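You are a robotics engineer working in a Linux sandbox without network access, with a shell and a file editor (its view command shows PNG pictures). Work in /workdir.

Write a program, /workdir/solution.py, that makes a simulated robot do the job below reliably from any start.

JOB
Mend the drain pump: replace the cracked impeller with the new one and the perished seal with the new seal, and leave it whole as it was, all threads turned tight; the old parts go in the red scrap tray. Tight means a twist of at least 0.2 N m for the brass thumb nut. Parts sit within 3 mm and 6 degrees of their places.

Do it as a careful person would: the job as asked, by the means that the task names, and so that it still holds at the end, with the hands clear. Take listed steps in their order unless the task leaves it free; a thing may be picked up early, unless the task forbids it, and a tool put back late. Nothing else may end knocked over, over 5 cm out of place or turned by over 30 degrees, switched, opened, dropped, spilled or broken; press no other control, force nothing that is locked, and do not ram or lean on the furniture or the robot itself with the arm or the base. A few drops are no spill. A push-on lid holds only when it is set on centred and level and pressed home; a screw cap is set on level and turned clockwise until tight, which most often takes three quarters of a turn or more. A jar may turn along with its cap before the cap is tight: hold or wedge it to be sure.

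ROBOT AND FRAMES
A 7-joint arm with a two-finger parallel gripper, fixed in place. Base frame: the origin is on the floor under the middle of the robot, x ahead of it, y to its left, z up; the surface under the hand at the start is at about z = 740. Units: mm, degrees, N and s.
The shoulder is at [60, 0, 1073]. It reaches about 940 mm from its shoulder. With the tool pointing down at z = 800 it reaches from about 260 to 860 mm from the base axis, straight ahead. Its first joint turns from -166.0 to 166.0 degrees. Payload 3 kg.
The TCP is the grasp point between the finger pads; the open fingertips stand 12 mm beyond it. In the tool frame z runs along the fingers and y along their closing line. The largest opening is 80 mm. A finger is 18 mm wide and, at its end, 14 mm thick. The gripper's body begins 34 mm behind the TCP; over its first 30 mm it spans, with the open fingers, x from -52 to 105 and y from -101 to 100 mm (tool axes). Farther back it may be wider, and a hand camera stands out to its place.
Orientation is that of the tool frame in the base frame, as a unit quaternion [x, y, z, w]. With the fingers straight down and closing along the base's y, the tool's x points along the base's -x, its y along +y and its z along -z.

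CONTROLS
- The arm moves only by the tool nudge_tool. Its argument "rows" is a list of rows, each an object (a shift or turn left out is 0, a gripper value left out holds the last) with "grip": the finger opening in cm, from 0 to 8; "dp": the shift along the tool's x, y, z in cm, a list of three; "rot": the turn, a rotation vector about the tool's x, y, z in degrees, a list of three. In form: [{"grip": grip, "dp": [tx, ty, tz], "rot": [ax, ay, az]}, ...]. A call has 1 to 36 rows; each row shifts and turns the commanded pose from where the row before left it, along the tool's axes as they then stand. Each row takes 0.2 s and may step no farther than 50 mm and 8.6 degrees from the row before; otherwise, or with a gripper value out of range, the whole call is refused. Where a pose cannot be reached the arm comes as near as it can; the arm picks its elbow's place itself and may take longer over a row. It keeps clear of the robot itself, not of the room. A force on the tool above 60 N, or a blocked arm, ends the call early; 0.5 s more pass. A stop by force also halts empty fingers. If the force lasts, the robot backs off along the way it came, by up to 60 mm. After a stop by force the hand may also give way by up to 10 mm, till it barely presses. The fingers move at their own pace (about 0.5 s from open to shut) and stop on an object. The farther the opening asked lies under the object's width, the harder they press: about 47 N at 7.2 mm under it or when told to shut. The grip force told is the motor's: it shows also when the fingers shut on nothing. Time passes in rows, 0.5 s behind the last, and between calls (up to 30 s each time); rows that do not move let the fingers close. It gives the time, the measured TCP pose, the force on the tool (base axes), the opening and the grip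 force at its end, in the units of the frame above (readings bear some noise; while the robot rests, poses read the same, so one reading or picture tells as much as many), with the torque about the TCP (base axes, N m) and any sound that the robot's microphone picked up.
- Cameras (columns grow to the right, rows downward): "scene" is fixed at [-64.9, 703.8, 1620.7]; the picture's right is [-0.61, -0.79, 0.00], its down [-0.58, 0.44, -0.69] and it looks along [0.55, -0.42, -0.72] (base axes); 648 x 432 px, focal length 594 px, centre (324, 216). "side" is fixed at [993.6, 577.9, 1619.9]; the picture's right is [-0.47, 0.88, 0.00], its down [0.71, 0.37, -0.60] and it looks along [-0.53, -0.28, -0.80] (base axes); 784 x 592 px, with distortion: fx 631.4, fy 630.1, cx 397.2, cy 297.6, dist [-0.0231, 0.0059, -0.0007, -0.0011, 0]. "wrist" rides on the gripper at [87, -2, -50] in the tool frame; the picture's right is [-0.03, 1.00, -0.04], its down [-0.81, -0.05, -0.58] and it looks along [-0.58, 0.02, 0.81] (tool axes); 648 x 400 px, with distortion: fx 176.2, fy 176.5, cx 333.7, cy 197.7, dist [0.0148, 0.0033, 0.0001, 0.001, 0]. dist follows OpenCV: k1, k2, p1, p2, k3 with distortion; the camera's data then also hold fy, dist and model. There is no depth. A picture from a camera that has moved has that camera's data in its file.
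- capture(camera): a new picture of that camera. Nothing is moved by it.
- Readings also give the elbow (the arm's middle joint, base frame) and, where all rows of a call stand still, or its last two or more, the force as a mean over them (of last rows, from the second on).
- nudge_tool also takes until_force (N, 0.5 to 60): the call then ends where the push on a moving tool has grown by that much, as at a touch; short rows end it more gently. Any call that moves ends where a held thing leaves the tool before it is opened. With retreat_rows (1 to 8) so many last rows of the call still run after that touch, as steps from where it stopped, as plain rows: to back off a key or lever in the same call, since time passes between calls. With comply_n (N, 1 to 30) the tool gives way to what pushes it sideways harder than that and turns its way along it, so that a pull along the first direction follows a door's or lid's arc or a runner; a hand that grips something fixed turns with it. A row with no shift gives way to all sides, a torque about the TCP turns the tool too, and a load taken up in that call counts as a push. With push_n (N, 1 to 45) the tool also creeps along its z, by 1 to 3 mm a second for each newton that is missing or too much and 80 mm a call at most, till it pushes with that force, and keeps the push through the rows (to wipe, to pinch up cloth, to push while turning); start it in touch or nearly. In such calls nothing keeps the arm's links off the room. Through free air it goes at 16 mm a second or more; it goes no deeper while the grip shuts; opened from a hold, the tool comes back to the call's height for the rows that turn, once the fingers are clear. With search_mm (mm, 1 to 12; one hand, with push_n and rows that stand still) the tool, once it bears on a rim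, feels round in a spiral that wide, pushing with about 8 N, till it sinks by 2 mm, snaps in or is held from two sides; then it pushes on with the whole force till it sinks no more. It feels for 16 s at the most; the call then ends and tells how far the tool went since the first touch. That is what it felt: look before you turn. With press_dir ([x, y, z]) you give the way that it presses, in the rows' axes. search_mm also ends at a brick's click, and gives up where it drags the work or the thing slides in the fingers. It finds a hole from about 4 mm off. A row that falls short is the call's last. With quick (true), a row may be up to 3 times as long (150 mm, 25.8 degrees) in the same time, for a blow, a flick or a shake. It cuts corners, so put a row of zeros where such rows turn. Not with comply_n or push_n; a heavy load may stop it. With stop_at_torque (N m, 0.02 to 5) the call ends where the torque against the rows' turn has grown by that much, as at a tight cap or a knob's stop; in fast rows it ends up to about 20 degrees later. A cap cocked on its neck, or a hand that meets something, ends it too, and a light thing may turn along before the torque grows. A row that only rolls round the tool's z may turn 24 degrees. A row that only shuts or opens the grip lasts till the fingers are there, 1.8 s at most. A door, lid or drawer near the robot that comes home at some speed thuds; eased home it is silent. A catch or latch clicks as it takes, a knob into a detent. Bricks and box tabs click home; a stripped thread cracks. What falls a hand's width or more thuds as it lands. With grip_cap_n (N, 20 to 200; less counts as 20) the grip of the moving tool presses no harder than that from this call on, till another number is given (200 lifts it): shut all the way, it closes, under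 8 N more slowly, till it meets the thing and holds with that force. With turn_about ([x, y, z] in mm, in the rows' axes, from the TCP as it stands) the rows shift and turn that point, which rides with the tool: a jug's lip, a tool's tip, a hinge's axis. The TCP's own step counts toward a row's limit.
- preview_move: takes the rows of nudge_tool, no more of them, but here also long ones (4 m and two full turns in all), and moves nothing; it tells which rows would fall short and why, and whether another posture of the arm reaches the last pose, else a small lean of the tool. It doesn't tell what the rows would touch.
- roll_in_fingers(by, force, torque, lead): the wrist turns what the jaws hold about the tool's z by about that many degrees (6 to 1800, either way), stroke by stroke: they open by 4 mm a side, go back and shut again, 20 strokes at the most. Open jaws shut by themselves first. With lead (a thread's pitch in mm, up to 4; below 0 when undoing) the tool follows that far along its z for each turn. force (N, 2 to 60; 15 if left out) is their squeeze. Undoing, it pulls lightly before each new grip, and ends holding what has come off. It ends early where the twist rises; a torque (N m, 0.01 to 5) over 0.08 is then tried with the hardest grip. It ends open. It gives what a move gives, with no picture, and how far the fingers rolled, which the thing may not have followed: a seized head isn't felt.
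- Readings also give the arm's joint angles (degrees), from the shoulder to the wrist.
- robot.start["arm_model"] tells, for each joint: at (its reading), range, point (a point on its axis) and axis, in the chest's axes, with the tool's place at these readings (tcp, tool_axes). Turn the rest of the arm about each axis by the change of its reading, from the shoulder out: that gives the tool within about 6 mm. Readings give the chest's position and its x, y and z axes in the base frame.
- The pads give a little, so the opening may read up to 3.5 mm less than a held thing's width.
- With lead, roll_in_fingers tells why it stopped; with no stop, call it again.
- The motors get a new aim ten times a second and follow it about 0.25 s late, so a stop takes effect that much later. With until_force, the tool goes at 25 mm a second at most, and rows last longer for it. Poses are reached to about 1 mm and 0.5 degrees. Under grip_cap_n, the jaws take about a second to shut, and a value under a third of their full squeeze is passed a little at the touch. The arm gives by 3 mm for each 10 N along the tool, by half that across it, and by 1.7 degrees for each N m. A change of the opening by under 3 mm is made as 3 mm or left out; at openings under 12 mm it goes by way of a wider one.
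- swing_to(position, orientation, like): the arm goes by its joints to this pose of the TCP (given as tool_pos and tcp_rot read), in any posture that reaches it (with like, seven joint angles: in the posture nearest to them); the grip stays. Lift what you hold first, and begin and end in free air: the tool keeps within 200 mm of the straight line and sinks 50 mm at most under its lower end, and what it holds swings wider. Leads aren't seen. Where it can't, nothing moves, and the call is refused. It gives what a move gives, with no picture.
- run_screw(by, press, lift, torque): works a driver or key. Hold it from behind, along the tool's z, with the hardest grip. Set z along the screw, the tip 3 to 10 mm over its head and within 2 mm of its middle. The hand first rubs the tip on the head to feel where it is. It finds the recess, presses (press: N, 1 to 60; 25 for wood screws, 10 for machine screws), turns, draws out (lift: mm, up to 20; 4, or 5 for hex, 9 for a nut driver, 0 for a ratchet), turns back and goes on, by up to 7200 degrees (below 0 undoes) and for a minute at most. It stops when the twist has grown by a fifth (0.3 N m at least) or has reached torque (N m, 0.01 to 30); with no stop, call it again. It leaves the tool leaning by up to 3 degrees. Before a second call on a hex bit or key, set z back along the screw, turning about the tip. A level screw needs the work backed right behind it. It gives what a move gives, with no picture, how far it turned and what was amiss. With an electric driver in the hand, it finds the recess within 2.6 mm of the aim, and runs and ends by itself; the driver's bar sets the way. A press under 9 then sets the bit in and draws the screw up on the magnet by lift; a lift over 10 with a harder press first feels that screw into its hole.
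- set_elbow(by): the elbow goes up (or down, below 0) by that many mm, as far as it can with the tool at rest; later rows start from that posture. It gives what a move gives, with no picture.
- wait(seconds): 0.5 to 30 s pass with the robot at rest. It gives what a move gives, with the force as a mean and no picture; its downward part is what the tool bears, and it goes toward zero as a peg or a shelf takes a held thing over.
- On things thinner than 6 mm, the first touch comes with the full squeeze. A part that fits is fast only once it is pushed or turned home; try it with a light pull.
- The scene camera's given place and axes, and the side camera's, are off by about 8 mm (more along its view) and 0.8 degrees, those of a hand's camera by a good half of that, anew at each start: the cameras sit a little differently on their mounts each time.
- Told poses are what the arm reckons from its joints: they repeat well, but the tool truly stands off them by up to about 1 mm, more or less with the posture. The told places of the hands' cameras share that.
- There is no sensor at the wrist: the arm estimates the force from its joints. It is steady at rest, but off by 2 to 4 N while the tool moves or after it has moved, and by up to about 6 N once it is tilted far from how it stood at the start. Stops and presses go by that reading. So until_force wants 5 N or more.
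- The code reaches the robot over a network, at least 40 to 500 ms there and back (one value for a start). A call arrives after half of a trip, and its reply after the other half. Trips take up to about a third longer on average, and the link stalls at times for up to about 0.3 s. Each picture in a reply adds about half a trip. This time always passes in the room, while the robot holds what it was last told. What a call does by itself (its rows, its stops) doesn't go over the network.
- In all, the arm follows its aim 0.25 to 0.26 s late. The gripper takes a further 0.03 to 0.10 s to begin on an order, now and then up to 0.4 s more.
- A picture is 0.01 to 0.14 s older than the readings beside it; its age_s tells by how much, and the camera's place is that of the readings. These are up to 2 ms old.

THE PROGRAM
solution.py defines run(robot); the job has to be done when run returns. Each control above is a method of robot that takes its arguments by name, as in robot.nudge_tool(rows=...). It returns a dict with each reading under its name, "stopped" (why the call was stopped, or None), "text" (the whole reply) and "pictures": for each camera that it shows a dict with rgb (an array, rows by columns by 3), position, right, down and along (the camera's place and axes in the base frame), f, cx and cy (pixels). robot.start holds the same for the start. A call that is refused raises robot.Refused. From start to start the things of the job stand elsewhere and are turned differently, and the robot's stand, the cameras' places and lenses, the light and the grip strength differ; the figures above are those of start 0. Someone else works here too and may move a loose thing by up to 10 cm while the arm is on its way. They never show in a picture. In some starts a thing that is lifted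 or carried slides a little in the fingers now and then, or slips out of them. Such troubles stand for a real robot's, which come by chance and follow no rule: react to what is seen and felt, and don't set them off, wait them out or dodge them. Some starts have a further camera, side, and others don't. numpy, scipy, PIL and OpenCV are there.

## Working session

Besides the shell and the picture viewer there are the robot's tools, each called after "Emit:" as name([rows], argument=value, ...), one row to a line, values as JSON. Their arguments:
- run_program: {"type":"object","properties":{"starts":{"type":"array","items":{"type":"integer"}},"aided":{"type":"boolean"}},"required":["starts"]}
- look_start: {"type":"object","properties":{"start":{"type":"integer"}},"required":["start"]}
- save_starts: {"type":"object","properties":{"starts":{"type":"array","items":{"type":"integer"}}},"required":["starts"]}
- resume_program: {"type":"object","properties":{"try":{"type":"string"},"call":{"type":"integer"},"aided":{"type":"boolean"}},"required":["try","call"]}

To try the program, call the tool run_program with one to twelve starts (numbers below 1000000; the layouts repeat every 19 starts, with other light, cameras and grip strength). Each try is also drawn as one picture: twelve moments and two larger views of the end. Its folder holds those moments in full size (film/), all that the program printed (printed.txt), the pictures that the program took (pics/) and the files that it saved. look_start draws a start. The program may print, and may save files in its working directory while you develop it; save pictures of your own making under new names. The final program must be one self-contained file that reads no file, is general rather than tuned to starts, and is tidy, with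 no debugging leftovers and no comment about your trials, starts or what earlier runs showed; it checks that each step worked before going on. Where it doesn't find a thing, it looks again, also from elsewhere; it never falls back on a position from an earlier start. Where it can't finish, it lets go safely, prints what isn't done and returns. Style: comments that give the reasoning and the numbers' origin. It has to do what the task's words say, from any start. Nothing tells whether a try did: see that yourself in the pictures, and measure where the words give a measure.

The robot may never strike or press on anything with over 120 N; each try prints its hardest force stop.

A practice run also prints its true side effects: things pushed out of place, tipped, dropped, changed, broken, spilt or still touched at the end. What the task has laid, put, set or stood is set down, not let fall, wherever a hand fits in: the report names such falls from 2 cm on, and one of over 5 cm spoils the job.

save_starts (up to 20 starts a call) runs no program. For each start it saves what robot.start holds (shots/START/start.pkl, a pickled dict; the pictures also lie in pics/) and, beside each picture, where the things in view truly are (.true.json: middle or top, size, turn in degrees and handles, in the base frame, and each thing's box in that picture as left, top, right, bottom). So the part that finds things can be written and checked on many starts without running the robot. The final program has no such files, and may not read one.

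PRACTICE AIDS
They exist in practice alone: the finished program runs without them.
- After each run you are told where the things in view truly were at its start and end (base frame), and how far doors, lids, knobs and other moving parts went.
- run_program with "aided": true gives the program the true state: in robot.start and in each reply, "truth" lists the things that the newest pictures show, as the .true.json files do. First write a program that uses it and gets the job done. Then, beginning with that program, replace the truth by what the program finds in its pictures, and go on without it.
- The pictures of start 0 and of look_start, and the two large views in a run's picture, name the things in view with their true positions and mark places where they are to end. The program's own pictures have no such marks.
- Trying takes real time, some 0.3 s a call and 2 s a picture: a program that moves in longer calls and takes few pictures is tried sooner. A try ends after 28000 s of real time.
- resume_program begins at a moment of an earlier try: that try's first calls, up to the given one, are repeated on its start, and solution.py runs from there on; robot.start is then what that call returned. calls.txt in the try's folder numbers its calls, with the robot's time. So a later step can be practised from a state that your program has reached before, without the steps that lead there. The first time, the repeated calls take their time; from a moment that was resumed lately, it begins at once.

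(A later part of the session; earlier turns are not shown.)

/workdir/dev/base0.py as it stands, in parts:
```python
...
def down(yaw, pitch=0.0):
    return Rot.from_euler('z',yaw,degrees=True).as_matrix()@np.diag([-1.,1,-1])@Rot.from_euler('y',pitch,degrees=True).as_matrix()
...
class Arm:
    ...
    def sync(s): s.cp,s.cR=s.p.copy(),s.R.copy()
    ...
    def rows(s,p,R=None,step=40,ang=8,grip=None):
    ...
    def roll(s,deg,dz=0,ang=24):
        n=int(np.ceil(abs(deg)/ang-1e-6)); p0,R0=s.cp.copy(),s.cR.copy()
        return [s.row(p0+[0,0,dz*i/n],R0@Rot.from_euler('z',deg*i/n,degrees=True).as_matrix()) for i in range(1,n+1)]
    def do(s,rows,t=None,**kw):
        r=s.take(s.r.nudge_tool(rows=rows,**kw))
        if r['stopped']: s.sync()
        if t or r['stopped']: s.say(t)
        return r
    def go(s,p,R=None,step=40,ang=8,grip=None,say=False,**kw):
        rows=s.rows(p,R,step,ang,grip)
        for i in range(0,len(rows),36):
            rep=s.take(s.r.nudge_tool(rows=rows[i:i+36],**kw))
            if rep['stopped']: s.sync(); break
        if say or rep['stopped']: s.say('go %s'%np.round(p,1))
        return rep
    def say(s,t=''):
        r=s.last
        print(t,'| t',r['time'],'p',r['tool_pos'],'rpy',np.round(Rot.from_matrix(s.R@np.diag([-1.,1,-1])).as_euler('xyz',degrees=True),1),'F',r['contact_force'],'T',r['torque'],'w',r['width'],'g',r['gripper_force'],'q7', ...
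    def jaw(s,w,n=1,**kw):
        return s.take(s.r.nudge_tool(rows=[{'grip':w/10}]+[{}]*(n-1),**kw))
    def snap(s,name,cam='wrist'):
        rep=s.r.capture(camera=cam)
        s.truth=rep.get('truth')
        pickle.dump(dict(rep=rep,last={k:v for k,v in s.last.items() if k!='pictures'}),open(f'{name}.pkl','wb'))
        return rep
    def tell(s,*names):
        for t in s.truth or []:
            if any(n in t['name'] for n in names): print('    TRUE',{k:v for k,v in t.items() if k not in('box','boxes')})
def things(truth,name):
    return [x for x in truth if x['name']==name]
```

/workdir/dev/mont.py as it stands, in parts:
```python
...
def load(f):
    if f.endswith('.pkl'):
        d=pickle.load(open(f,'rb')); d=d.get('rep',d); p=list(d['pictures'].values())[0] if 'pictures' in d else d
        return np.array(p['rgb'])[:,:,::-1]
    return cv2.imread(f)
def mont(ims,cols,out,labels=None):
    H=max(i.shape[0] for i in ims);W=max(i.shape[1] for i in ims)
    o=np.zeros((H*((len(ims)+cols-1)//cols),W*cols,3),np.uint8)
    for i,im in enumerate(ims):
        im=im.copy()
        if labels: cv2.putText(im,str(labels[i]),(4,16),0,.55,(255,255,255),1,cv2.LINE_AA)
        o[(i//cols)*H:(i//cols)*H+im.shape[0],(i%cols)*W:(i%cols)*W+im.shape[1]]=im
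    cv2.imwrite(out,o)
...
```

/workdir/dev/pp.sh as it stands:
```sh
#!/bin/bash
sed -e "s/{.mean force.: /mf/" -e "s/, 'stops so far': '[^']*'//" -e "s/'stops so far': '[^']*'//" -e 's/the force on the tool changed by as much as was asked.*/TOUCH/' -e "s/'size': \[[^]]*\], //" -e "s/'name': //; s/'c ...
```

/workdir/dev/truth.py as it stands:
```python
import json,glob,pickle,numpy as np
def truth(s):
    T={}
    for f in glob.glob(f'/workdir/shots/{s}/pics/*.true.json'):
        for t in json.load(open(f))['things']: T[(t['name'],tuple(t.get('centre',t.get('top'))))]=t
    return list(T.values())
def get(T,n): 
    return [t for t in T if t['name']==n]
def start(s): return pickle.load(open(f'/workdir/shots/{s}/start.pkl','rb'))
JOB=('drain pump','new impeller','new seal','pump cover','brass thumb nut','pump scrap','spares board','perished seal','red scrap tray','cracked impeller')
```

Emit:
resume_program(try="008_start0", call=183, aided=true)

```text
start 0: the program ran to its end; ended at 418 s after 56 calls; force stops 0; side effects: pump cover is still touched; picture: runs/015_start0/film.png
truly, at the start (base frame, mm): drain pump middle [444.0, 399.0, 794.0], turned -72.0 degrees; new impeller middle [480.0, 152.0, 757.0], turned -2.0 degrees; new seal middle [544.0, 35.0, 756.0], turned -79.0 degrees; pump cover middle [444.0, 399.0, 845.0], turned -72.0 degrees; brass thumb nut middle [427.0, 450.0, 840.0], turned -72.0 degrees; brass thumb nut middle [461.0, 348.0, 840.0], turned -72.0 degrees; pump scrap top [548.0, 588.0, 744.0], turned -133.0 degrees; peaches jar middle [337.0, 182.0, 803.0], turned 137.0 degrees; spares board middle [498.0, 27.0, 746.0], turned -79.0 degrees
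truly, at the end (base frame, mm): drain pump middle [443.0, 398.0, 794.0], turned -73.0 degrees; new impeller middle [443.0, 399.0, 826.0], turned 15.0 degrees; new seal middle [446.0, 400.0, 824.0], turned 11.0 degrees; pump cover middle [443.0, 398.0, 847.0], turned -72.0 degrees; brass thumb nut middle [600.0, 300.0, 748.0], turned 148.0 degrees; brass thumb nut middle [600.0, 230.0, 748.0], turned 149.0 degrees; cracked impeller middle [523.0, 610.0, 761.0], turned -71.0 degrees; perished seal middle [565.0, 570.0, 747.0], turned -71.0 degrees; pump scrap top [551.0, 589.0, 744.0], turned -133.0 degrees; red scrap tray middle [551.0, 589.0, 752.0], turned -133.0 degrees; peaches jar middle [337.0, 182.0, 803.0], turned 137.0 degrees; brown carton back bottom flap middle [362.0, 253.0, 598.0], turned to 0.0 degrees (shut 90.0, open 0.0); brown carton back wall middle [394.0, 170.0, 598.0], turned to 178.0 degrees (shut 90.0, open 0.0); spares board middle [498.0, 27.0, 746.0], turned -79.0 degrees
truly, parts that move: brown carton back bottom flap turns from 90 (shut) to 0 (open) degrees: 0 at the start, 0 to 0 on the way, 0 at the end; brown carton back wall turns from 90 (shut) to 0 (open) degrees: 178 at the start, 178 to 178 on the way, 178 at the end
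, 794.0], 'size': [176.0, 127.0, 108.0], 'yaw': -73.0, 'tilt': 0, 'foot_top_z': [740.0, 848.0]}
    TRUE {'name': 'pump cover', 'centre': [443.0, 399.0, 875.0], 'size': [133.0, 65.0, 39.0], 'yaw': -72.0, 'tilt': 0, 'foot_top_z': [855.0, 895.0]}
go [442.8 399.  854. ] | t 407.6 p [443.0, 399.1, 857.7] rpy [-0.3  0.1 17.6] F [0.0, 0.1, 1.7] T [-0.05, 0.06, -0.11] w 31.4 g 46.6 q7 48.3 {'stops so far': '1, the hardest at 87 N', 'stopped in row 16': "the force on the tool changed by as much as was asked; the commanded pose now lies on the row's line, as far along as the tool got"}
    TRUE {'name': 'drain pump', 'centre': [443.0, 398.0, 794.0], 'size': [176.0, 127.0, 108.0], 'yaw': -73.0, 'tilt': 0, 'foot_top_z': [740.0, 848.0]}
    TRUE {'name': 'pump cover', 'centre': [443.0, 399.0, 848.0], 'size': [133.0, 65.0, 39.0], 'yaw': -72.0, 'tilt': 0, 'foot_top_z': [828.0, 868.0]}
search | t 416.8 p [443.6, 397.9, 857.5] rpy [ 0.   0.  18.5] F [0.6, 0.9, 0.3] T [0.05, 0.13, 0.08] w 31.4 g 47.0 q7 46.7 {'mean force': [-0.39, -0.09, 8.09], 'the tool went since the first touch': [0.7, -1.4, -0.2], 'stops so far': '1, the hardest at 87 N', 'stopped in row 5': 'it sank and bears again, or is held from two sides; the commanded pose is now the measured one'}
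tool went since the first touch: [0.7, -1.4, -0.2]
chest position: [-0.0, 0.2, 1073.1]
chest axes: [[1.0, 0.0, 0.0], [0.0, 1.0, 0.0], [0.0, 0.0, 1.0]]
stops so far: 1, the hardest at 87 N
stopped in row 5: it sank and bears again, or is held from two sides; the commanded pose is now the measured one
    TRUE {'name': 'drain pump', 'centre': [443.0, 398.0, 794.0], 'size': [176.0, 127.0, 108.0], 'yaw': -73.0, 'tilt': 0, 'foot_top_z': [740.0, 848.0]}
    TRUE {'name': 'pump cover', 'centre': [443.0, 398.0, 848.0], 'size': [133.0, 65.0, 39.0], 'yaw': -72.0, 'tilt': 1, 'foot_top_z': [827.0, 868.0]}
go [443.6 397.9 850. ] | t 418.2 p [443.6, 397.9, 857.5] rpy [-0.1  0.  18.5] F [0.2, 0.8, 0.4] T [-0.06, -0.15, 0.0] w 31.4 g 47.0 q7 46.7 {'stops so far': '1, the hardest at 87 N', 'stopped in row 4': "the force on the tool changed by as much as was asked; the commanded pose now lies on the row's line, as far along as the tool got"}
    TRUE {'name': 'drain pump', 'centre': [443.0, 398.0, 794.0], 'size': [176.0, 127.0, 108.0], 'yaw': -73.0, 'tilt': 0, 'foot_top_z': [740.0, 848.0]}
    TRUE {'name': 'pump cover', 'centre': [443.0, 398.0, 848.0], 'size': [133.0, 65.0, 39.0], 'yaw': -72.0, 'tilt': 1, 'foot_top_z': [827.0, 868.0]}
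```

```bash
cd /workdir && dev/pp.sh runs/015_start0/printed.txt | cut -c1-220 | head -36; GAM=0.6 python3 dev/mont.py tmp/a.png 3 2.2 230,130,450,330 runs/015_start0/{a0,a45,a-90,a90,b,c4}.pkl
```

```text
   seal a0 [445.0, 399.0, 824.0] [57.0, 57.0, 7.0] [818.0, 829.0] 4
sq | t 344.5 p [444.7, 399.7, 831.5] rpy [ 0.2  0.1 62.4] F [0.5, -0.8, -0.2] T [0.05, 0.03, -0.02] w 56.4 g 0.3 q7 10.9 mf[0.54, -0.69, -0.09]}
   seal a45 [445.0, 399.0, 824.0] [57.0, 57.0, 7.0] [818.0, 829.0] 3
sq | t 352.8 p [444.4, 400.0, 831.8] rpy [ -0.1   0.3 152.5] F [0.7, 0.7, 0.9] T [0.03, 0.19, 0.0] w 56.4 g 0.1 q7 -70.7 mf[0.66, 0.67, 0.94]}
   seal a-90 [446.0, 400.0, 824.0] [57.0, 57.0, 7.0] [818.0, 829.0] 4
sq | t 361.2 p [444.4, 400.3, 831.8] rpy [ 0.   0.  62.1] F [1.0, -0.3, 0.1] T [0.18, 0.18, 0.05] w 56.4 g 0.1 q7 11.5 mf[1.0, -0.3, 0.01]}
   seal a90 [445.0, 400.0, 824.0] [57.0, 57.0, 7.0] [818.0, 829.0] 4
go [443.3 399.  830. ] | t 366.6 p [443.2, 399.0, 840.1] rpy [ 0.1 -0.1 62.1] F [0.0, -0.2, 1.3] T [-0.04, -0.09, 0.09] w 40.3 g 0.0 q7 10.6 {, 'stopped in row 10': "TOUCH
hub | t 370.4 p [442.8, 399.4, 841.9] rpy [ 0.1 -0.1 62.2] F [-1.1, 1.6, 2.8] T [0.1, 0.13, 0.04] w 12.2 g 46.4 q7 10.4 mf[-0.51, 1.29, 2.59]}
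   moved [-0.03  0.58 -0.1 ]
hub | t 374.6 p [443.3, 397.9, 841.9] rpy [  0.1   0.  152.3] F [-0.8, -2.4, -0.1] T [0.11, 0.05, 0.0] w 12.5 g 46.8 q7 -71.1 mf[-0.63, -2.01, 0.19]}
   moved [-0.16  0.76 -0.3 ]
hub | t 378.8 p [442.8, 399.4, 841.9] rpy [ 0.1  0.2 62.3] F [-2.1, 1.8, 0.6] T [0.02, 0.06, 0.01] w 12.2 g 46.6 q7 10.6 mf[-1.76, 1.53, 0.6]}
   moved [ 0.02  0.89 -0.2 ]
hub | t 382.9 p [442.7, 398.6, 841.9] rpy [  0.1   0.  152.5] F [-1.9, -0.8, -0.5] T [-0.1, 0.06, -0.04] w 12.2 g 46.9 q7 -71.4 mf[-1.45, -0.47, -0.47]}
   moved [-0.62  0.55  0.3 ]
   seal b [446.0, 400.0, 824.0] [57.0, 57.0, 7.0] [818.0, 829.0] 4
    TRUE {'drain pump', [443.0, 398.0, 794.0], 'yaw': -73.0, 'tilt': 0, [740.0, 848.0]}
    TRUE {'new impeller', [443.0, 399.0, 826.0], 'yaw': 15.0, 'tilt': 0, [809.0, 843.0]}
    TRUE {'pump cover', [620.0, 410.0, 760.0], 'yaw': -72.0, 'tilt': 0, [740.0, 779.0]}
go [620 410 770] | t 392.6 p [620.0, 410.0, 769.5] rpy [-0.1  0.  18.2] F [0.8, 0.5, 0.4] T [-0.1, 0.08, 0.02] w 50.2 g 0.0 q7 36.9 {}
cover | t 393.7 p [620.1, 409.9, 769.7] rpy [-0.1  0.  18.2] F [0.7, 0.4, 0.5] T [-0.08, 0.11, 0.02] w 31.4 g 46.8 q7 36.8 mf[0.73, 0.35, 0.48]}
    TRUE {'pump cover', [620.0, 410.0, 760.0], 'yaw': -72.0, 'tilt': 0, [740.0, 779.0]}
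settle 4 [ 0.3  0.  -0.1]
    TRUE {'drain pump', [443.0, 398.0, 794.0], 'yaw': -73.0, 'tilt': 0, [740.0, 848.0]}
    TRUE {'pump cover', [443.0, 399.0, 875.0], 'yaw': -72.0, 'tilt': 0, [855.0, 895.0]}
go [442.8 399.  854. ] | t 407.6 p [443.0, 399.1, 857.7] rpy [-0.3  0.1 17.6] F [0.0, 0.1, 1.7] T [-0.05, 0.06, -0.11] w 31.4 g 46.6 q7 48.3 {, 'stopped in row 16': "TOUCH
    TRUE {'drain pump', [443.0, 398.0, 794.0], 'yaw': -73.0, 'tilt': 0, [740.0, 848.0]}
    TRUE {'pump cover', [443.0, 399.0, 848.0], 'yaw': -72.0, 'tilt': 0, [828.0, 868.0]}
search | t 416.8 p [443.6, 397.9, 857.5] rpy [ 0.   0.  18.5] F [0.6, 0.9, 0.3] T [0.05, 0.13, 0.08] w 31.4 g 47.0 q7 46.7 mf[-0.39, -0.09, 8.09], 'the tool went since the first touch': [0.7, -1.4, -0.2], 'stopped in row
tool went since the first touch: [0.7, -1.4, -0.2]
chest position: [-0.0, 0.2, 1073.1]
chest axes: [[1.0, 0.0, 0.0], [0.0, 1.0, 0.0], [0.0, 0.0, 1.0]]
stops so far: 1, the hardest at 87 N
stopped in row 5: it sank and bears again, or is held from two sides; the commanded pose is now the measured one
    TRUE {'drain pump', [443.0, 398.0, 794.0], 'yaw': -73.0, 'tilt': 0, [740.0, 848.0]}
```

View /workdir/tmp/a.png

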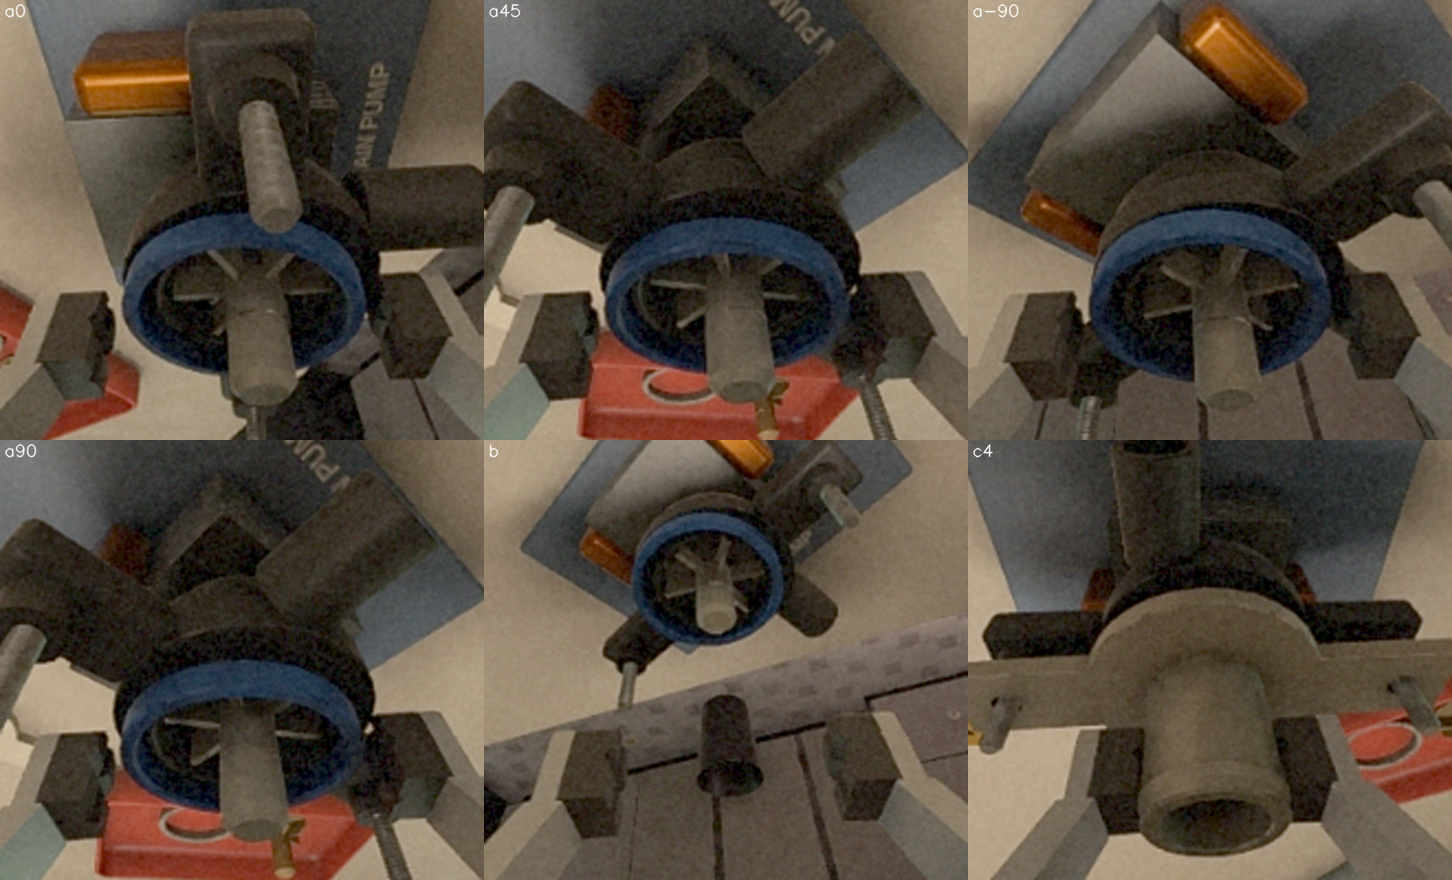

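```bash
cd /workdir && cat > dev/e10.py <<'EOF'
def run(robot):
    a=Arm(robot); Z=np.array([0,0,1.])
    c=np.array([442.2,398.4,843.]); yaw=107.3
    def seal(n):
        a.snap(n); t=things(a.truth,'new seal'); 
        if t: t=t[0]; print('   seal',n,t['centre'],t.get('foot_top_z'),t.get('tilt'))
    def settle(p,R=None):
        p=np.array(p,float); a.go(p,R)
        for k in range(5):
            e=p-a.p
            if np.hypot(*e[:2])<.3: break
            a.do(a.rows(a.cp+[1.5,1.5,0])+a.rows(p)+[{}])
        print('settle',k,np.round(a.p-p,1))
    a.go([c[0]+1.5,c[1]+1.5,845]); a.go([c[0]+1.5,c[1]+1.5,831.5],step=3); a.jaw(66,2); seal('a0')
    a.go([c[0],c[1],831.5])
    for d in (45,-90,90):
        a.do(a.roll(d)); a.jaw(56,2); a.say('sq'); a.jaw(66,2); seal('a%d'%d)
    a.go([c[0],c[1],850]); a.jaw(40)
    a.go([c[0],c[1],830],step=1.5,until_force=6,say=True)
    a.go([c[0],c[1],900],grip=50); seal('b'); a.tell('drain','new imp')
    a.go([620,410,900],down(18)); a.go([620,410,800]); a.go([620,410,770],step=10,until_force=8,say=True)
    a.jaw(0,2); a.say('cover'); a.go([620,410,900]); a.go([c[0],c[1],900],down(17.3)); settle([c[0],c[1],885]); a.snap('c1'); a.tell('cover','drain')
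    a.go([a.cp[0],a.cp[1],850],step=2,until_force=6,say=True); a.snap('c2'); a.tell('cover','drain')
    a.jaw(50); a.go([c[0],c[1],900])
    u=np.array([np.cos(np.radians(-72.7)),np.sin(np.radians(-72.7)),0])
    for park,sg in (([600,300],-1),([600,230],1)):
        n=c+sg*53.8*u
        a.go([*park,900],down(-35),grip=40); a.go([*park,790]); a.go([*park,758],step=8,until_force=8)
        a.do(a.roll(-90)); a.jaw(0,2); a.say('nut'); a.jaw(36); a.do(a.roll(-90)); a.jaw(0,2); a.say('nut')
        a.go([*park,900]); a.go([n[0],n[1],900]); a.do(a.roll(-(a.last['joint angles'][6]+185)))
        settle([n[0],n[1],872]); a.snap('n0'); a.tell('nut')
        a.go([a.cp[0],a.cp[1],850],step=2,until_force=5,say=True); a.snap('n1'); a.tell('nut')
        if a.p[2]>860:
            a.do([{}]*5,'search',push_n=5,search_mm=3); a.sync(); a.go([a.cp[0],a.cp[1],850],step=2,until_force=5,say=True)
        n=a.cp.copy()
        for k in range(14):
            r=a.do([{'grip':0}]+a.roll(288,-.8)+[{},{}],'turn %d'%k,stop_at_torque=.4)
            if k%3==0 or r['stopped']: a.snap('n2'); a.tell('nut')
            if r['stopped']: break
            a.do([{'grip':3.5}]+a.rows(a.cp+12*Z)+a.roll(-288)+a.rows(a.cp-12*Z)+[{}])
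        a.jaw(36); a.go(a.cp+50*Z); a.do(a.roll(100-a.last['joint angles'][6]))
    a.snap('n3'); a.tell('nut','cover','seal','drain')
EOF
cat dev/base0.py dev/e10.py > solution.py
```

```text
(no output)
```

Emit:
resume_program(try="008_start0", call=183, aided=true)

```text
start 0: the program ran to its end; ended at 576 s after 121 calls; force stops 0; side effects: none; picture: runs/016_start0/film.png
truly, at the start (base frame, mm): drain pump middle [444.0, 399.0, 794.0], turned -72.0 degrees; new impeller middle [480.0, 152.0, 757.0], turned -2.0 degrees; new seal middle [544.0, 35.0, 756.0], turned -79.0 degrees; pump cover middle [444.0, 399.0, 845.0], turned -72.0 degrees; brass thumb nut middle [427.0, 450.0, 840.0], turned -72.0 degrees; brass thumb nut middle [461.0, 348.0, 840.0], turned -72.0 degrees; pump scrap top [548.0, 588.0, 744.0], turned -133.0 degrees; peaches jar middle [337.0, 182.0, 803.0], turned 137.0 degrees; spares board middle [498.0, 27.0, 746.0], turned -79.0 degrees
truly, at the end (base frame, mm): drain pump middle [442.0, 398.0, 794.0], turned -73.0 degrees; new impeller middle [442.0, 398.0, 826.0], turned 16.0 degrees; pump cover middle [442.0, 398.0, 845.0], turned -73.0 degrees; brass thumb nut middle [427.0, 450.0, 840.0], turned -33.0 degrees; brass thumb nut middle [457.0, 346.0, 840.0], turned -41.0 degrees; cracked impeller middle [523.0, 610.0, 761.0], turned -71.0 degrees; perished seal middle [565.0, 570.0, 747.0], turned -71.0 degrees; pump scrap top [551.0, 589.0, 744.0], turned -133.0 degrees; peaches jar middle [337.0, 182.0, 803.0], turned 137.0 degrees; red scrap tray middle [551.0, 589.0, 752.0], turned -133.0 degrees; brown carton back bottom flap middle [362.0, 253.0, 598.0], turned to 0.0 degrees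 (shut 90.0, open 0.0); brown carton back wall middle [394.0, 170.0, 598.0], turned to 178.0 degrees (shut 90.0, open 0.0); spares board middle [498.0, 27.0, 746.0], turned -79.0 degrees
truly, parts that move: brown carton back bottom flap turns from 90 (shut) to 0 (open) degrees: 0 at the start, 0 to 0 on the way, 0 at the end; brown carton back wall turns from 90 (shut) to 0 (open) degrees: 178 at the start, 178 to 178 on the way, 178 at the end
.8 q7 91.9 {'mean force': [-1.21, -2.83, 1.38], 'stops so far': '1, the hardest at 87 N'}
turn 5 | t 548.3 p [456.3, 347.4, 853.9] rpy [  0.    0.4 -26.7] F [-1.8, -4.2, 0.6] T [0.23, -0.14, 0.07] w 26.7 g 46.8 q7 93.8 {'mean force': [-2.29, -4.18, 0.79], 'stops so far': '1, the hardest at 87 N'}
turn 6 | t 556.7 p [456.6, 346.9, 853.3] rpy [  0.    0.5 -26.8] F [-0.8, -3.2, 0.8] T [-0.05, 0.11, -0.01] w 27.4 g 47.6 q7 95.3 {'mean force': [-1.28, -3.25, 0.99], 'stops so far': '1, the hardest at 87 N'}
    TRUE {'name': 'brass thumb nut', 'centre': [427.0, 450.0, 840.0], 'size': [28.0, 28.0, 17.0], 'yaw': -32.0, 'tilt': 0, 'foot_top_z': [831.0, 848.0]}
    TRUE {'name': 'brass thumb nut', 'centre': [458.0, 347.0, 841.0], 'size': [28.0, 28.0, 17.0], 'yaw': 60.0, 'tilt': 0, 'foot_top_z': [832.0, 849.0]}
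turn 7 | t 565.0 p [456.0, 347.2, 852.4] rpy [ -0.1   0.4 -26.5] F [-3.7, -4.5, 2.2] T [0.57, -0.02, -0.08] w 27.1 g 46.8 q7 97.0 {'mean force': [-3.91, -4.72, 1.92], 'stops so far': '1, the hardest at 87 N'}
turn 8 | t 572.0 p [456.8, 346.1, 852.2] rpy [ 0.2  0.1 94. ] F [1.2, 2.1, 0.6] T [-0.06, 0.01, -0.53] w 26.7 g 46.6 q7 -11.9 {'stops so far': '1, the hardest at 87 N', 'stopped in row 10': 'the torque grew by the amount asked; the commanded pose is now the measured one'}
    TRUE {'name': 'brass thumb nut', 'centre': [427.0, 450.0, 840.0], 'size': [28.0, 28.0, 17.0], 'yaw': -33.0, 'tilt': 0, 'foot_top_z': [831.0, 848.0]}
    TRUE {'name': 'brass thumb nut', 'centre': [457.0, 346.0, 840.0], 'size': [28.0, 28.0, 17.0], 'yaw': -41.0, 'tilt': 0, 'foot_top_z': [831.0, 848.0]}
    TRUE {'name': 'drain pump', 'centre': [442.0, 398.0, 794.0], 'size': [176.0, 127.0, 108.0], 'yaw': -73.0, 'tilt': 0, 'foot_top_z': [740.0, 848.0]}
    TRUE {'name': 'new seal', 'centre': [443.0, 398.0, 822.0], 'size': [57.0, 57.0, 7.0], 'yaw': 16.0, 'tilt': 0, 'foot_top_z': [818.0, 825.0]}
    TRUE {'name': 'pump cover', 'centre': [442.0, 398.0, 845.0], 'size': [133.0, 65.0, 39.0], 'yaw': -73.0, 'tilt': 0, 'foot_top_z': [825.0, 864.0]}
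    TRUE {'name': 'brass thumb nut', 'centre': [427.0, 450.0, 840.0], 'size': [28.0, 28.0, 17.0], 'yaw': -33.0, 'tilt': 0, 'foot_top_z': [831.0, 848.0]}
    TRUE {'name': 'brass thumb nut', 'centre': [457.0, 346.0, 840.0], 'size': [28.0, 28.0, 17.0], 'yaw': -41.0, 'tilt': 0, 'foot_top_z': [831.0, 848.0]}
    TRUE {'name': 'perished seal', 'centre': [565.0, 570.0, 747.0], 'size': [57.0, 57.0, 7.0], 'yaw': -71.0, 'tilt': 0, 'foot_top_z': [744.0, 751.0]}
```

```bash
cd /workdir && dev/pp.sh runs/016_start0/printed.txt | cut -c1-190
```

```text
   seal a0 [445.0, 399.0, 824.0] [818.0, 829.0] 4
sq | t 340.5 p [442.4, 398.5, 831.7] rpy [ 0.2  0.1 62.3] F [-0.4, 0.4, 1.1] T [0.1, 0.0, 0.14] w 56.4 g 0.1 q7 11.2 mf[-0.43, 0.3, 1.05]}
   seal a45 [442.0, 399.0, 822.0] [818.0, 825.0] 0
sq | t 348.3 p [442.7, 398.2, 831.6] rpy [ -0.1   0.2 152.3] F [0.2, 0.8, 0.2] T [-0.01, 0.14, -0.09] w 56.4 g 0.1 q7 -70.1 mf[0.28, 0.84, 0.19]}
   seal a-90 [442.0, 399.0, 822.0] [818.0, 825.0] 0
sq | t 356.8 p [442.2, 398.5, 831.8] rpy [-0.1  0.2 62.3] F [1.1, 0.6, 0.7] T [0.04, 0.17, 0.13] w 56.4 g 0.0 q7 11.7 mf[1.13, 0.62, 0.6]}
   seal a90 [443.0, 398.0, 822.0] [818.0, 825.0] 0
go [442.2 398.4 830. ] | t 362.7 p [442.2, 398.6, 837.3] rpy [-0.1  0.2 62.3] F [1.4, 0.2, 1.5] T [-0.07, 0.11, 0.03] w 40.3 g 0.9 q7 11.0 {, 'stopped in row 12': "TOUCH
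   seal b [443.0, 398.0, 822.0] [818.0, 825.0] 0
    TRUE {'drain pump', [442.0, 398.0, 794.0], 'yaw': -73.0, 'tilt': 0, [740.0, 848.0]}
    TRUE {'new impeller', [442.0, 398.0, 826.0], 'yaw': 16.0, 'tilt': 0, [809.0, 843.0]}
go [620 410 770] | t 368.9 p [620.1, 410.2, 769.8] rpy [ 0.3 -0.1 18.2] F [0.2, 0.3, 1.1] T [0.06, -0.04, 0.05] w 50.2 g 0.0 q7 37.2 {}
cover | t 370.1 p [620.1, 410.3, 769.8] rpy [ 0.4  0.1 18.1] F [0.2, 0.3, 1.1] T [0.06, -0.07, 0.09] w 31.4 g 47.0 q7 37.2 mf[0.23, 0.32, 1.21]}
settle 1 [ 0.1 -0.2  0.2]
    TRUE {'drain pump', [442.0, 398.0, 794.0], 'yaw': -73.0, 'tilt': 0, [740.0, 848.0]}
    TRUE {'pump cover', [442.0, 398.0, 875.0], 'yaw': -72.0, 'tilt': 0, [855.0, 895.0]}
go [442.2 398.4 850. ] | t 379.4 p [442.3, 398.3, 855.1] rpy [ 0.2 -0.1 17.4] F [0.1, -0.1, 1.0] T [0.06, -0.03, 0.0] w 31.4 g 46.8 q7 49.2 {, 'stopped in row 18': "TOUCH
    TRUE {'drain pump', [442.0, 398.0, 794.0], 'yaw': -73.0, 'tilt': 0, [740.0, 848.0]}
    TRUE {'pump cover', [442.0, 398.0, 845.0], 'yaw': -72.0, 'tilt': 0, [825.0, 865.0]}
nut | t 389.1 p [599.4, 299.8, 757.3] rpy [ 0.1  0.2 54.8] F [1.0, 1.0, 0.7] T [-0.12, 0.18, -0.06] w 27.4 g 47.1 q7 2.8 mf[0.8, 0.93, 0.6]}
nut | t 392.7 p [599.2, 299.4, 757.4] rpy [  0.1   0.  144.8] F [0.2, -0.5, 0.7] T [0.09, -0.03, -0.21] w 27.4 g 46.8 q7 -80.9 mf[0.15, -0.52, 0.84]}
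settle 0 [ 0.1  0.1 -0.4]
    TRUE {'brass thumb nut', [427.0, 449.0, 863.0], 'yaw': -91.0, 'tilt': 2, [854.0, 872.0]}
    TRUE {'brass thumb nut', [600.0, 230.0, 748.0], 'yaw': 149.0, 'tilt': 0, [740.0, 757.0]}
go [426.2 449.8 850. ] | t 401.2 p [425.8, 450.0, 855.3] rpy [ -0.2  -0.2 -93.9] F [0.3, -0.5, 1.4] T [0.12, 0.03, 0.15] w 27.4 g 47.3 q7 -175.3 {, 'stopped in row 11': "TOUCH
    TRUE {'brass thumb nut', [426.0, 449.0, 846.0], 'yaw': -91.0, 'tilt': 0, [838.0, 855.0]}
    TRUE {'brass thumb nut', [600.0, 230.0, 748.0], 'yaw': 149.0, 'tilt': 0, [740.0, 757.0]}
turn 0 | t 404.9 p [425.8, 449.6, 854.3] rpy [ -0.2  -0.2 -21. ] F [1.2, 0.1, -0.9] T [0.24, 0.25, -0.07] w 27.4 g 46.9 q7 90.4 mf[1.13, 0.25, -0.99]}
    TRUE {'brass thumb nut', [426.0, 449.0, 845.0], 'yaw': -18.0, 'tilt': 0, [837.0, 854.0]}
    TRUE {'brass thumb nut', [600.0, 230.0, 748.0], 'yaw': 149.0, 'tilt': 0, [740.0, 757.0]}
turn 1 | t 412.7 p [426.6, 449.5, 853.4] rpy [ -0.    0.1 -21.8] F [0.8, 1.8, 0.8] T [0.09, 0.14, 0.04] w 26.7 g 47.3 q7 91.4 mf[-0.02, -0.59, 1.47]}
turn 2 | t 420.3 p [426.5, 449.6, 852.4] rpy [  0.1   0.1 -21.9] F [0.2, 0.0, 0.5] T [0.06, -0.13, -0.04] w 27.4 g 47.0 q7 92.3 mf[0.77, 0.73, 0.6]}
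turn 3 | t 428.0 p [426.4, 449.6, 851.8] rpy [  0.1   0.2 -21.7] F [-0.6, 0.3, 0.3] T [-0.18, -0.01, -0.05] w 27.1 g 47.2 q7 92.7 mf[-0.66, 0.22, 0.3]}
    TRUE {'brass thumb nut', [427.0, 450.0, 843.0], 'yaw': -161.0, 'tilt': 0, [835.0, 851.0]}
    TRUE {'brass thumb nut', [600.0, 230.0, 748.0], 'yaw': 149.0, 'tilt': 0, [740.0, 757.0]}
turn 4 | t 435.9 p [426.2, 449.7, 851.1] rpy [ -0.    0.1 -21.9] F [-0.4, -0.3, 1.4] T [-0.01, -0.11, 0.0] w 27.1 g 46.9 q7 93.6 mf[-0.39, -0.24, 1.29]}
turn 5 | t 443.7 p [426.7, 449.8, 850.0] rpy [  0.    0.  -21.7] F [1.1, 1.3, 0.8] T [0.06, 0.15, -0.04] w 27.4 g 46.2 q7 94.5 mf[0.95, 1.19, 0.8]}
turn 6 | t 451.4 p [426.9, 449.5, 849.3] rpy [  0.2  -0.1 -22.1] F [2.7, 1.1, 1.0] T [0.27, -0.13, 0.14] w 27.1 g 47.0 q7 95.7 mf[2.63, 1.21, 1.06]}
    TRUE {'brass thumb nut', [427.0, 450.0, 841.0], 'yaw': 55.0, 'tilt': 0, [832.0, 849.0]}
    TRUE {'brass thumb nut', [600.0, 230.0, 748.0], 'yaw': 149.0, 'tilt': 0, [740.0, 757.0]}
turn 7 | t 460.9 p [426.4, 449.4, 848.2] rpy [  0.1   0.1 -21.6] F [0.2, -0.4, 1.1] T [0.07, 0.1, 0.03] w 27.4 g 47.1 q7 96.2 mf[0.2, -0.44, 1.07]}
turn 8 | t 467.2 p [426.0, 450.4, 848.1] rpy [  0.1  -0.1 102.2] F [1.7, 1.5, 0.1] T [0.02, 0.27, -0.67] w 27.1 g 47.4 q7 -15.9 {, 'stopped in row 10': 'the torque grew by the amount asked; 
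    TRUE {'brass thumb nut', [427.0, 450.0, 840.0], 'yaw': -33.0, 'tilt': 0, [831.0, 848.0]}
    TRUE {'brass thumb nut', [600.0, 230.0, 748.0], 'yaw': 149.0, 'tilt': 0, [740.0, 757.0]}
nut | t 480.3 p [604.5, 234.0, 757.8] rpy [ 0.   0.  56.2] F [1.5, -0.2, 1.1] T [-0.01, 0.04, -0.04] w 26.7 g 46.8 q7 2.0 mf[1.32, -0.12, 1.27]}
nut | t 483.9 p [604.9, 234.2, 757.6] rpy [ -0.1  -0.  146.5] F [-1.0, 0.4, 1.3] T [0.09, -0.09, -0.14] w 26.7 g 47.2 q7 -83.9 mf[-0.99, 0.4, 1.36]}
settle 4 [2.8 0.9 0.2]
    TRUE {'brass thumb nut', [427.0, 450.0, 840.0], 'yaw': -32.0, 'tilt': 0, [831.0, 848.0]}
    TRUE {'brass thumb nut', [461.0, 347.0, 859.0], 'yaw': -83.0, 'tilt': 0, [851.0, 868.0]}
go [458.2 347.1 850. ] | t 496.9 p [461.2, 347.8, 869.2] rpy [ -0.1   0.1 -98.3] F [0.1, 0.7, 1.0] T [-0.2, 0.04, 0.04] w 26.7 g 46.8 q7 -177.5 {, 'stopped in row 4': "TOUCH
    TRUE {'brass thumb nut', [427.0, 450.0, 840.0], 'yaw': -32.0, 'tilt': 0, [831.0, 848.0]}
    TRUE {'brass thumb nut', [462.0, 347.0, 856.0], 'yaw': -83.0, 'tilt': 0, [848.0, 864.0]}
search | t 502.4 p [457.5, 347.7, 859.3] rpy [ -0.5  -0.4 -98.2] F [0.0, 0.3, 1.0] T [-0.13, 0.08, 0.05] w 26.7 g 46.4 q7 -177.1 mf[-0.8, 0.23, 3.83], 'the tool went since the first touch': 
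go [457.5 347.7 850. ] | t 503.4 p [457.5, 347.7, 859.3] rpy [ -0.5  -0.4 -98.2] F [0.0, 0.3, 1.2] T [-0.13, 0.06, 0.05] w 26.7 g 46.7 q7 -177.1 {, 'stopped in row 2': "TOUCH
turn 0 | t 507.0 p [456.6, 347.0, 857.9] rpy [ -0.3   0.4 -25.8] F [-3.7, -6.5, 2.5] T [0.56, -0.2, -0.1] w 26.7 g 47.0 q7 87.4 mf[-2.19, -4.92, 0.79]}
    TRUE {'brass thumb nut', [427.0, 450.0, 840.0], 'yaw': -32.0, 'tilt': 0, [831.0, 848.0]}
    TRUE {'brass thumb nut', [458.0, 347.0, 845.0], 'yaw': -11.0, 'tilt': 0, [837.0, 854.0]}
turn 1 | t 516.5 p [456.6, 346.9, 857.2] rpy [ -0.1   0.4 -26.5] F [-0.8, -2.2, 1.1] T [-0.15, 0.05, -0.12] w 27.4 g 47.2 q7 88.8 mf[-0.94, -2.38, 0.96]}
turn 2 | t 524.5 p [457.0, 346.9, 856.3] rpy [ -0.2   0.5 -26.6] F [-1.3, -2.4, 1.1] T [-0.02, 0.08, 0.02] w 27.1 g 47.1 q7 89.6 mf[-1.72, -2.41, 1.21]}
turn 3 | t 532.6 p [456.9, 347.0, 855.4] rpy [ -0.2   0.5 -26.2] F [-2.6, -4.1, 0.8] T [0.51, -0.19, 0.05] w 27.1 g 47.2 q7 90.4 mf[-1.93, -3.71, 1.18]}
    TRUE {'brass thumb nut', [427.0, 450.0, 840.0], 'yaw': -32.0, 'tilt': 0, [831.0, 848.0]}
    TRUE {'brass thumb nut', [458.0, 347.0, 843.0], 'yaw': -155.0, 'tilt': 0, [835.0, 851.0]}
turn 4 | t 540.5 p [456.5, 347.1, 854.7] rpy [ -0.1   0.3 -26.4] F [-0.8, -2.7, 1.4] T [0.0, 0.04, 0.15] w 27.4 g 46.8 q7 91.9 mf[-1.21, -2.83, 1.38]}
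turn 5 | t 548.3 p [456.3, 347.4, 853.9] rpy [  0.    0.4 -26.7] F [-1.8, -4.2, 0.6] T [0.23, -0.14, 0.07] w 26.7 g 46.8 q7 93.8 mf[-2.29, -4.18, 0.79]}
turn 6 | t 556.7 p [456.6, 346.9, 853.3] rpy [  0.    0.5 -26.8] F [-0.8, -3.2, 0.8] T [-0.05, 0.11, -0.01] w 27.4 g 47.6 q7 95.3 mf[-1.28, -3.25, 0.99]}
    TRUE {'brass thumb nut', [427.0, 450.0, 840.0], 'yaw': -32.0, 'tilt': 0, [831.0, 848.0]}
    TRUE {'brass thumb nut', [458.0, 347.0, 841.0], 'yaw': 60.0, 'tilt': 0, [832.0, 849.0]}
turn 7 | t 565.0 p [456.0, 347.2, 852.4] rpy [ -0.1   0.4 -26.5] F [-3.7, -4.5, 2.2] T [0.57, -0.02, -0.08] w 27.1 g 46.8 q7 97.0 mf[-3.91, -4.72, 1.92]}
turn 8 | t 572.0 p [456.8, 346.1, 852.2] rpy [ 0.2  0.1 94. ] F [1.2, 2.1, 0.6] T [-0.06, 0.01, -0.53] w 26.7 g 46.6 q7 -11.9 {, 'stopped in row 10': 'the torque grew by the amount asked; th
    TRUE {'brass thumb nut', [427.0, 450.0, 840.0], 'yaw': -33.0, 'tilt': 0, [831.0, 848.0]}
    TRUE {'brass thumb nut', [457.0, 346.0, 840.0], 'yaw': -41.0, 'tilt': 0, [831.0, 848.0]}
    TRUE {'drain pump', [442.0, 398.0, 794.0], 'yaw': -73.0, 'tilt': 0, [740.0, 848.0]}
    TRUE {'new seal', [443.0, 398.0, 822.0], 'yaw': 16.0, 'tilt': 0, [818.0, 825.0]}
    TRUE {'pump cover', [442.0, 398.0, 845.0], 'yaw': -73.0, 'tilt': 0, [825.0, 864.0]}
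    TRUE {'brass thumb nut', [427.0, 450.0, 840.0], 'yaw': -33.0, 'tilt': 0, [831.0, 848.0]}
    TRUE {'brass thumb nut', [457.0, 346.0, 840.0], 'yaw': -41.0, 'tilt': 0, [831.0, 848.0]}
    TRUE {'perished seal', [565.0, 570.0, 747.0], 'yaw': -71.0, 'tilt': 0, [744.0, 751.0]}
```

```bash
cd /workdir
python3 - <<'EOF'
L=open('runs/016_start0/calls.txt').read().split('\n')
print(len(L))
for l in L[70:86]: print(l[:330])
EOF
```

```text
305
71 191.9 s nudge_tool
72 193.1 s nudge_tool
73 195.7 s nudge_tool
74 196.6 s nudge_tool
75 198.0 s nudge_tool
76 199.7 s nudge_tool
77 200.7 s nudge_tool
78 200.8 s capture
79 201.7 s nudge_tool
80 203.0 s nudge_tool
81 204.0 s nudge_tool
82 204.1 s capture
83 205.5 s nudge_tool
84 208.5 s nudge_tool
85 209.4 s nudge_tool
86 209.5 s capture
```

```bash
cd /workdir && cat > dev/data.py <<'EOF'
import pickle,glob,numpy as np
np.set_printoptions(suppress=True,precision=2,linewidth=200)
D={}
for f in sorted(glob.glob('/workdir/runs/01[234]_start*/truth.pkl')): D[int(f.split('start')[1].split('/')[0])]=f[:-10]
D=dict(sorted(D.items()))
def L(s,n): return pickle.load(open(f'{D[s]}/{n}.pkl','rb'))
def TR(s,name,n=None):
    T=L(s,'start')['truth'] if n is None else L(s,n)['rep']['truth']
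    return [t for t in T if t['name']==name]
def raw(s,n):
    d=L(s,n); return list(d['rep']['pictures'].values())[0], d['last']
EOF
python3 - <<'EOF'
import sys; sys.path.insert(0,'dev')
from truth import *
from data import *
from mont import *
az=lambda p: np.degrees(np.arctan2(p[1],p[0]-60))
R=[]
for s in range(60):
    st=start(s);T=truth(s); sc=st['pictures']['scene']; aim=sc['position']+sc['along']*(740-sc['position'][2])/sc['along'][2]
    R.append([az(aim),az(st['tool_pos'])]+[az(get(T,n)[0].get('centre',get(T,n)[0].get('top')))-az(aim) for n in ('new seal','new impeller','drain pump','pump scrap')])
R=np.array(R); print(R.min(0),R.max(0))
ims=[cv2.resize(load(f'{D[s]}/sv1.pkl'),None,fx=.74,fy=.74,interpolation=cv2.INTER_AREA) for s in D]
mont(ims,4,'tmp/a.png',list(D))
print({k:(v if k!='rgb' else v.shape) for k,v in raw(2,'sv1')[0].items()})
EOF
```

```text
[  1.68 -34.78 -56.17 -61.5  -26.08 -13.25] [ 74.23  95.43 -12.83  12.96  27.3   40.17]
{'position': array([ 564.3,  298. , 1175.9]), 'right': array([-0.43,  0.9 , -0.03]), 'down': array([0.9 , 0.43, 0.07]), 'along': array([ 0.08, -0.  , -1.  ]), 'f': 191.5, 'cx': 342.5, 'cy': 203.3, 'fy': 191.7, 'dist': array([ 0.07, -0.01, -0.  , -0.  ,  0.  ]), 'model': 'radial', 'age_s': 0.038, 'rgb': (400, 648, 3)}
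```

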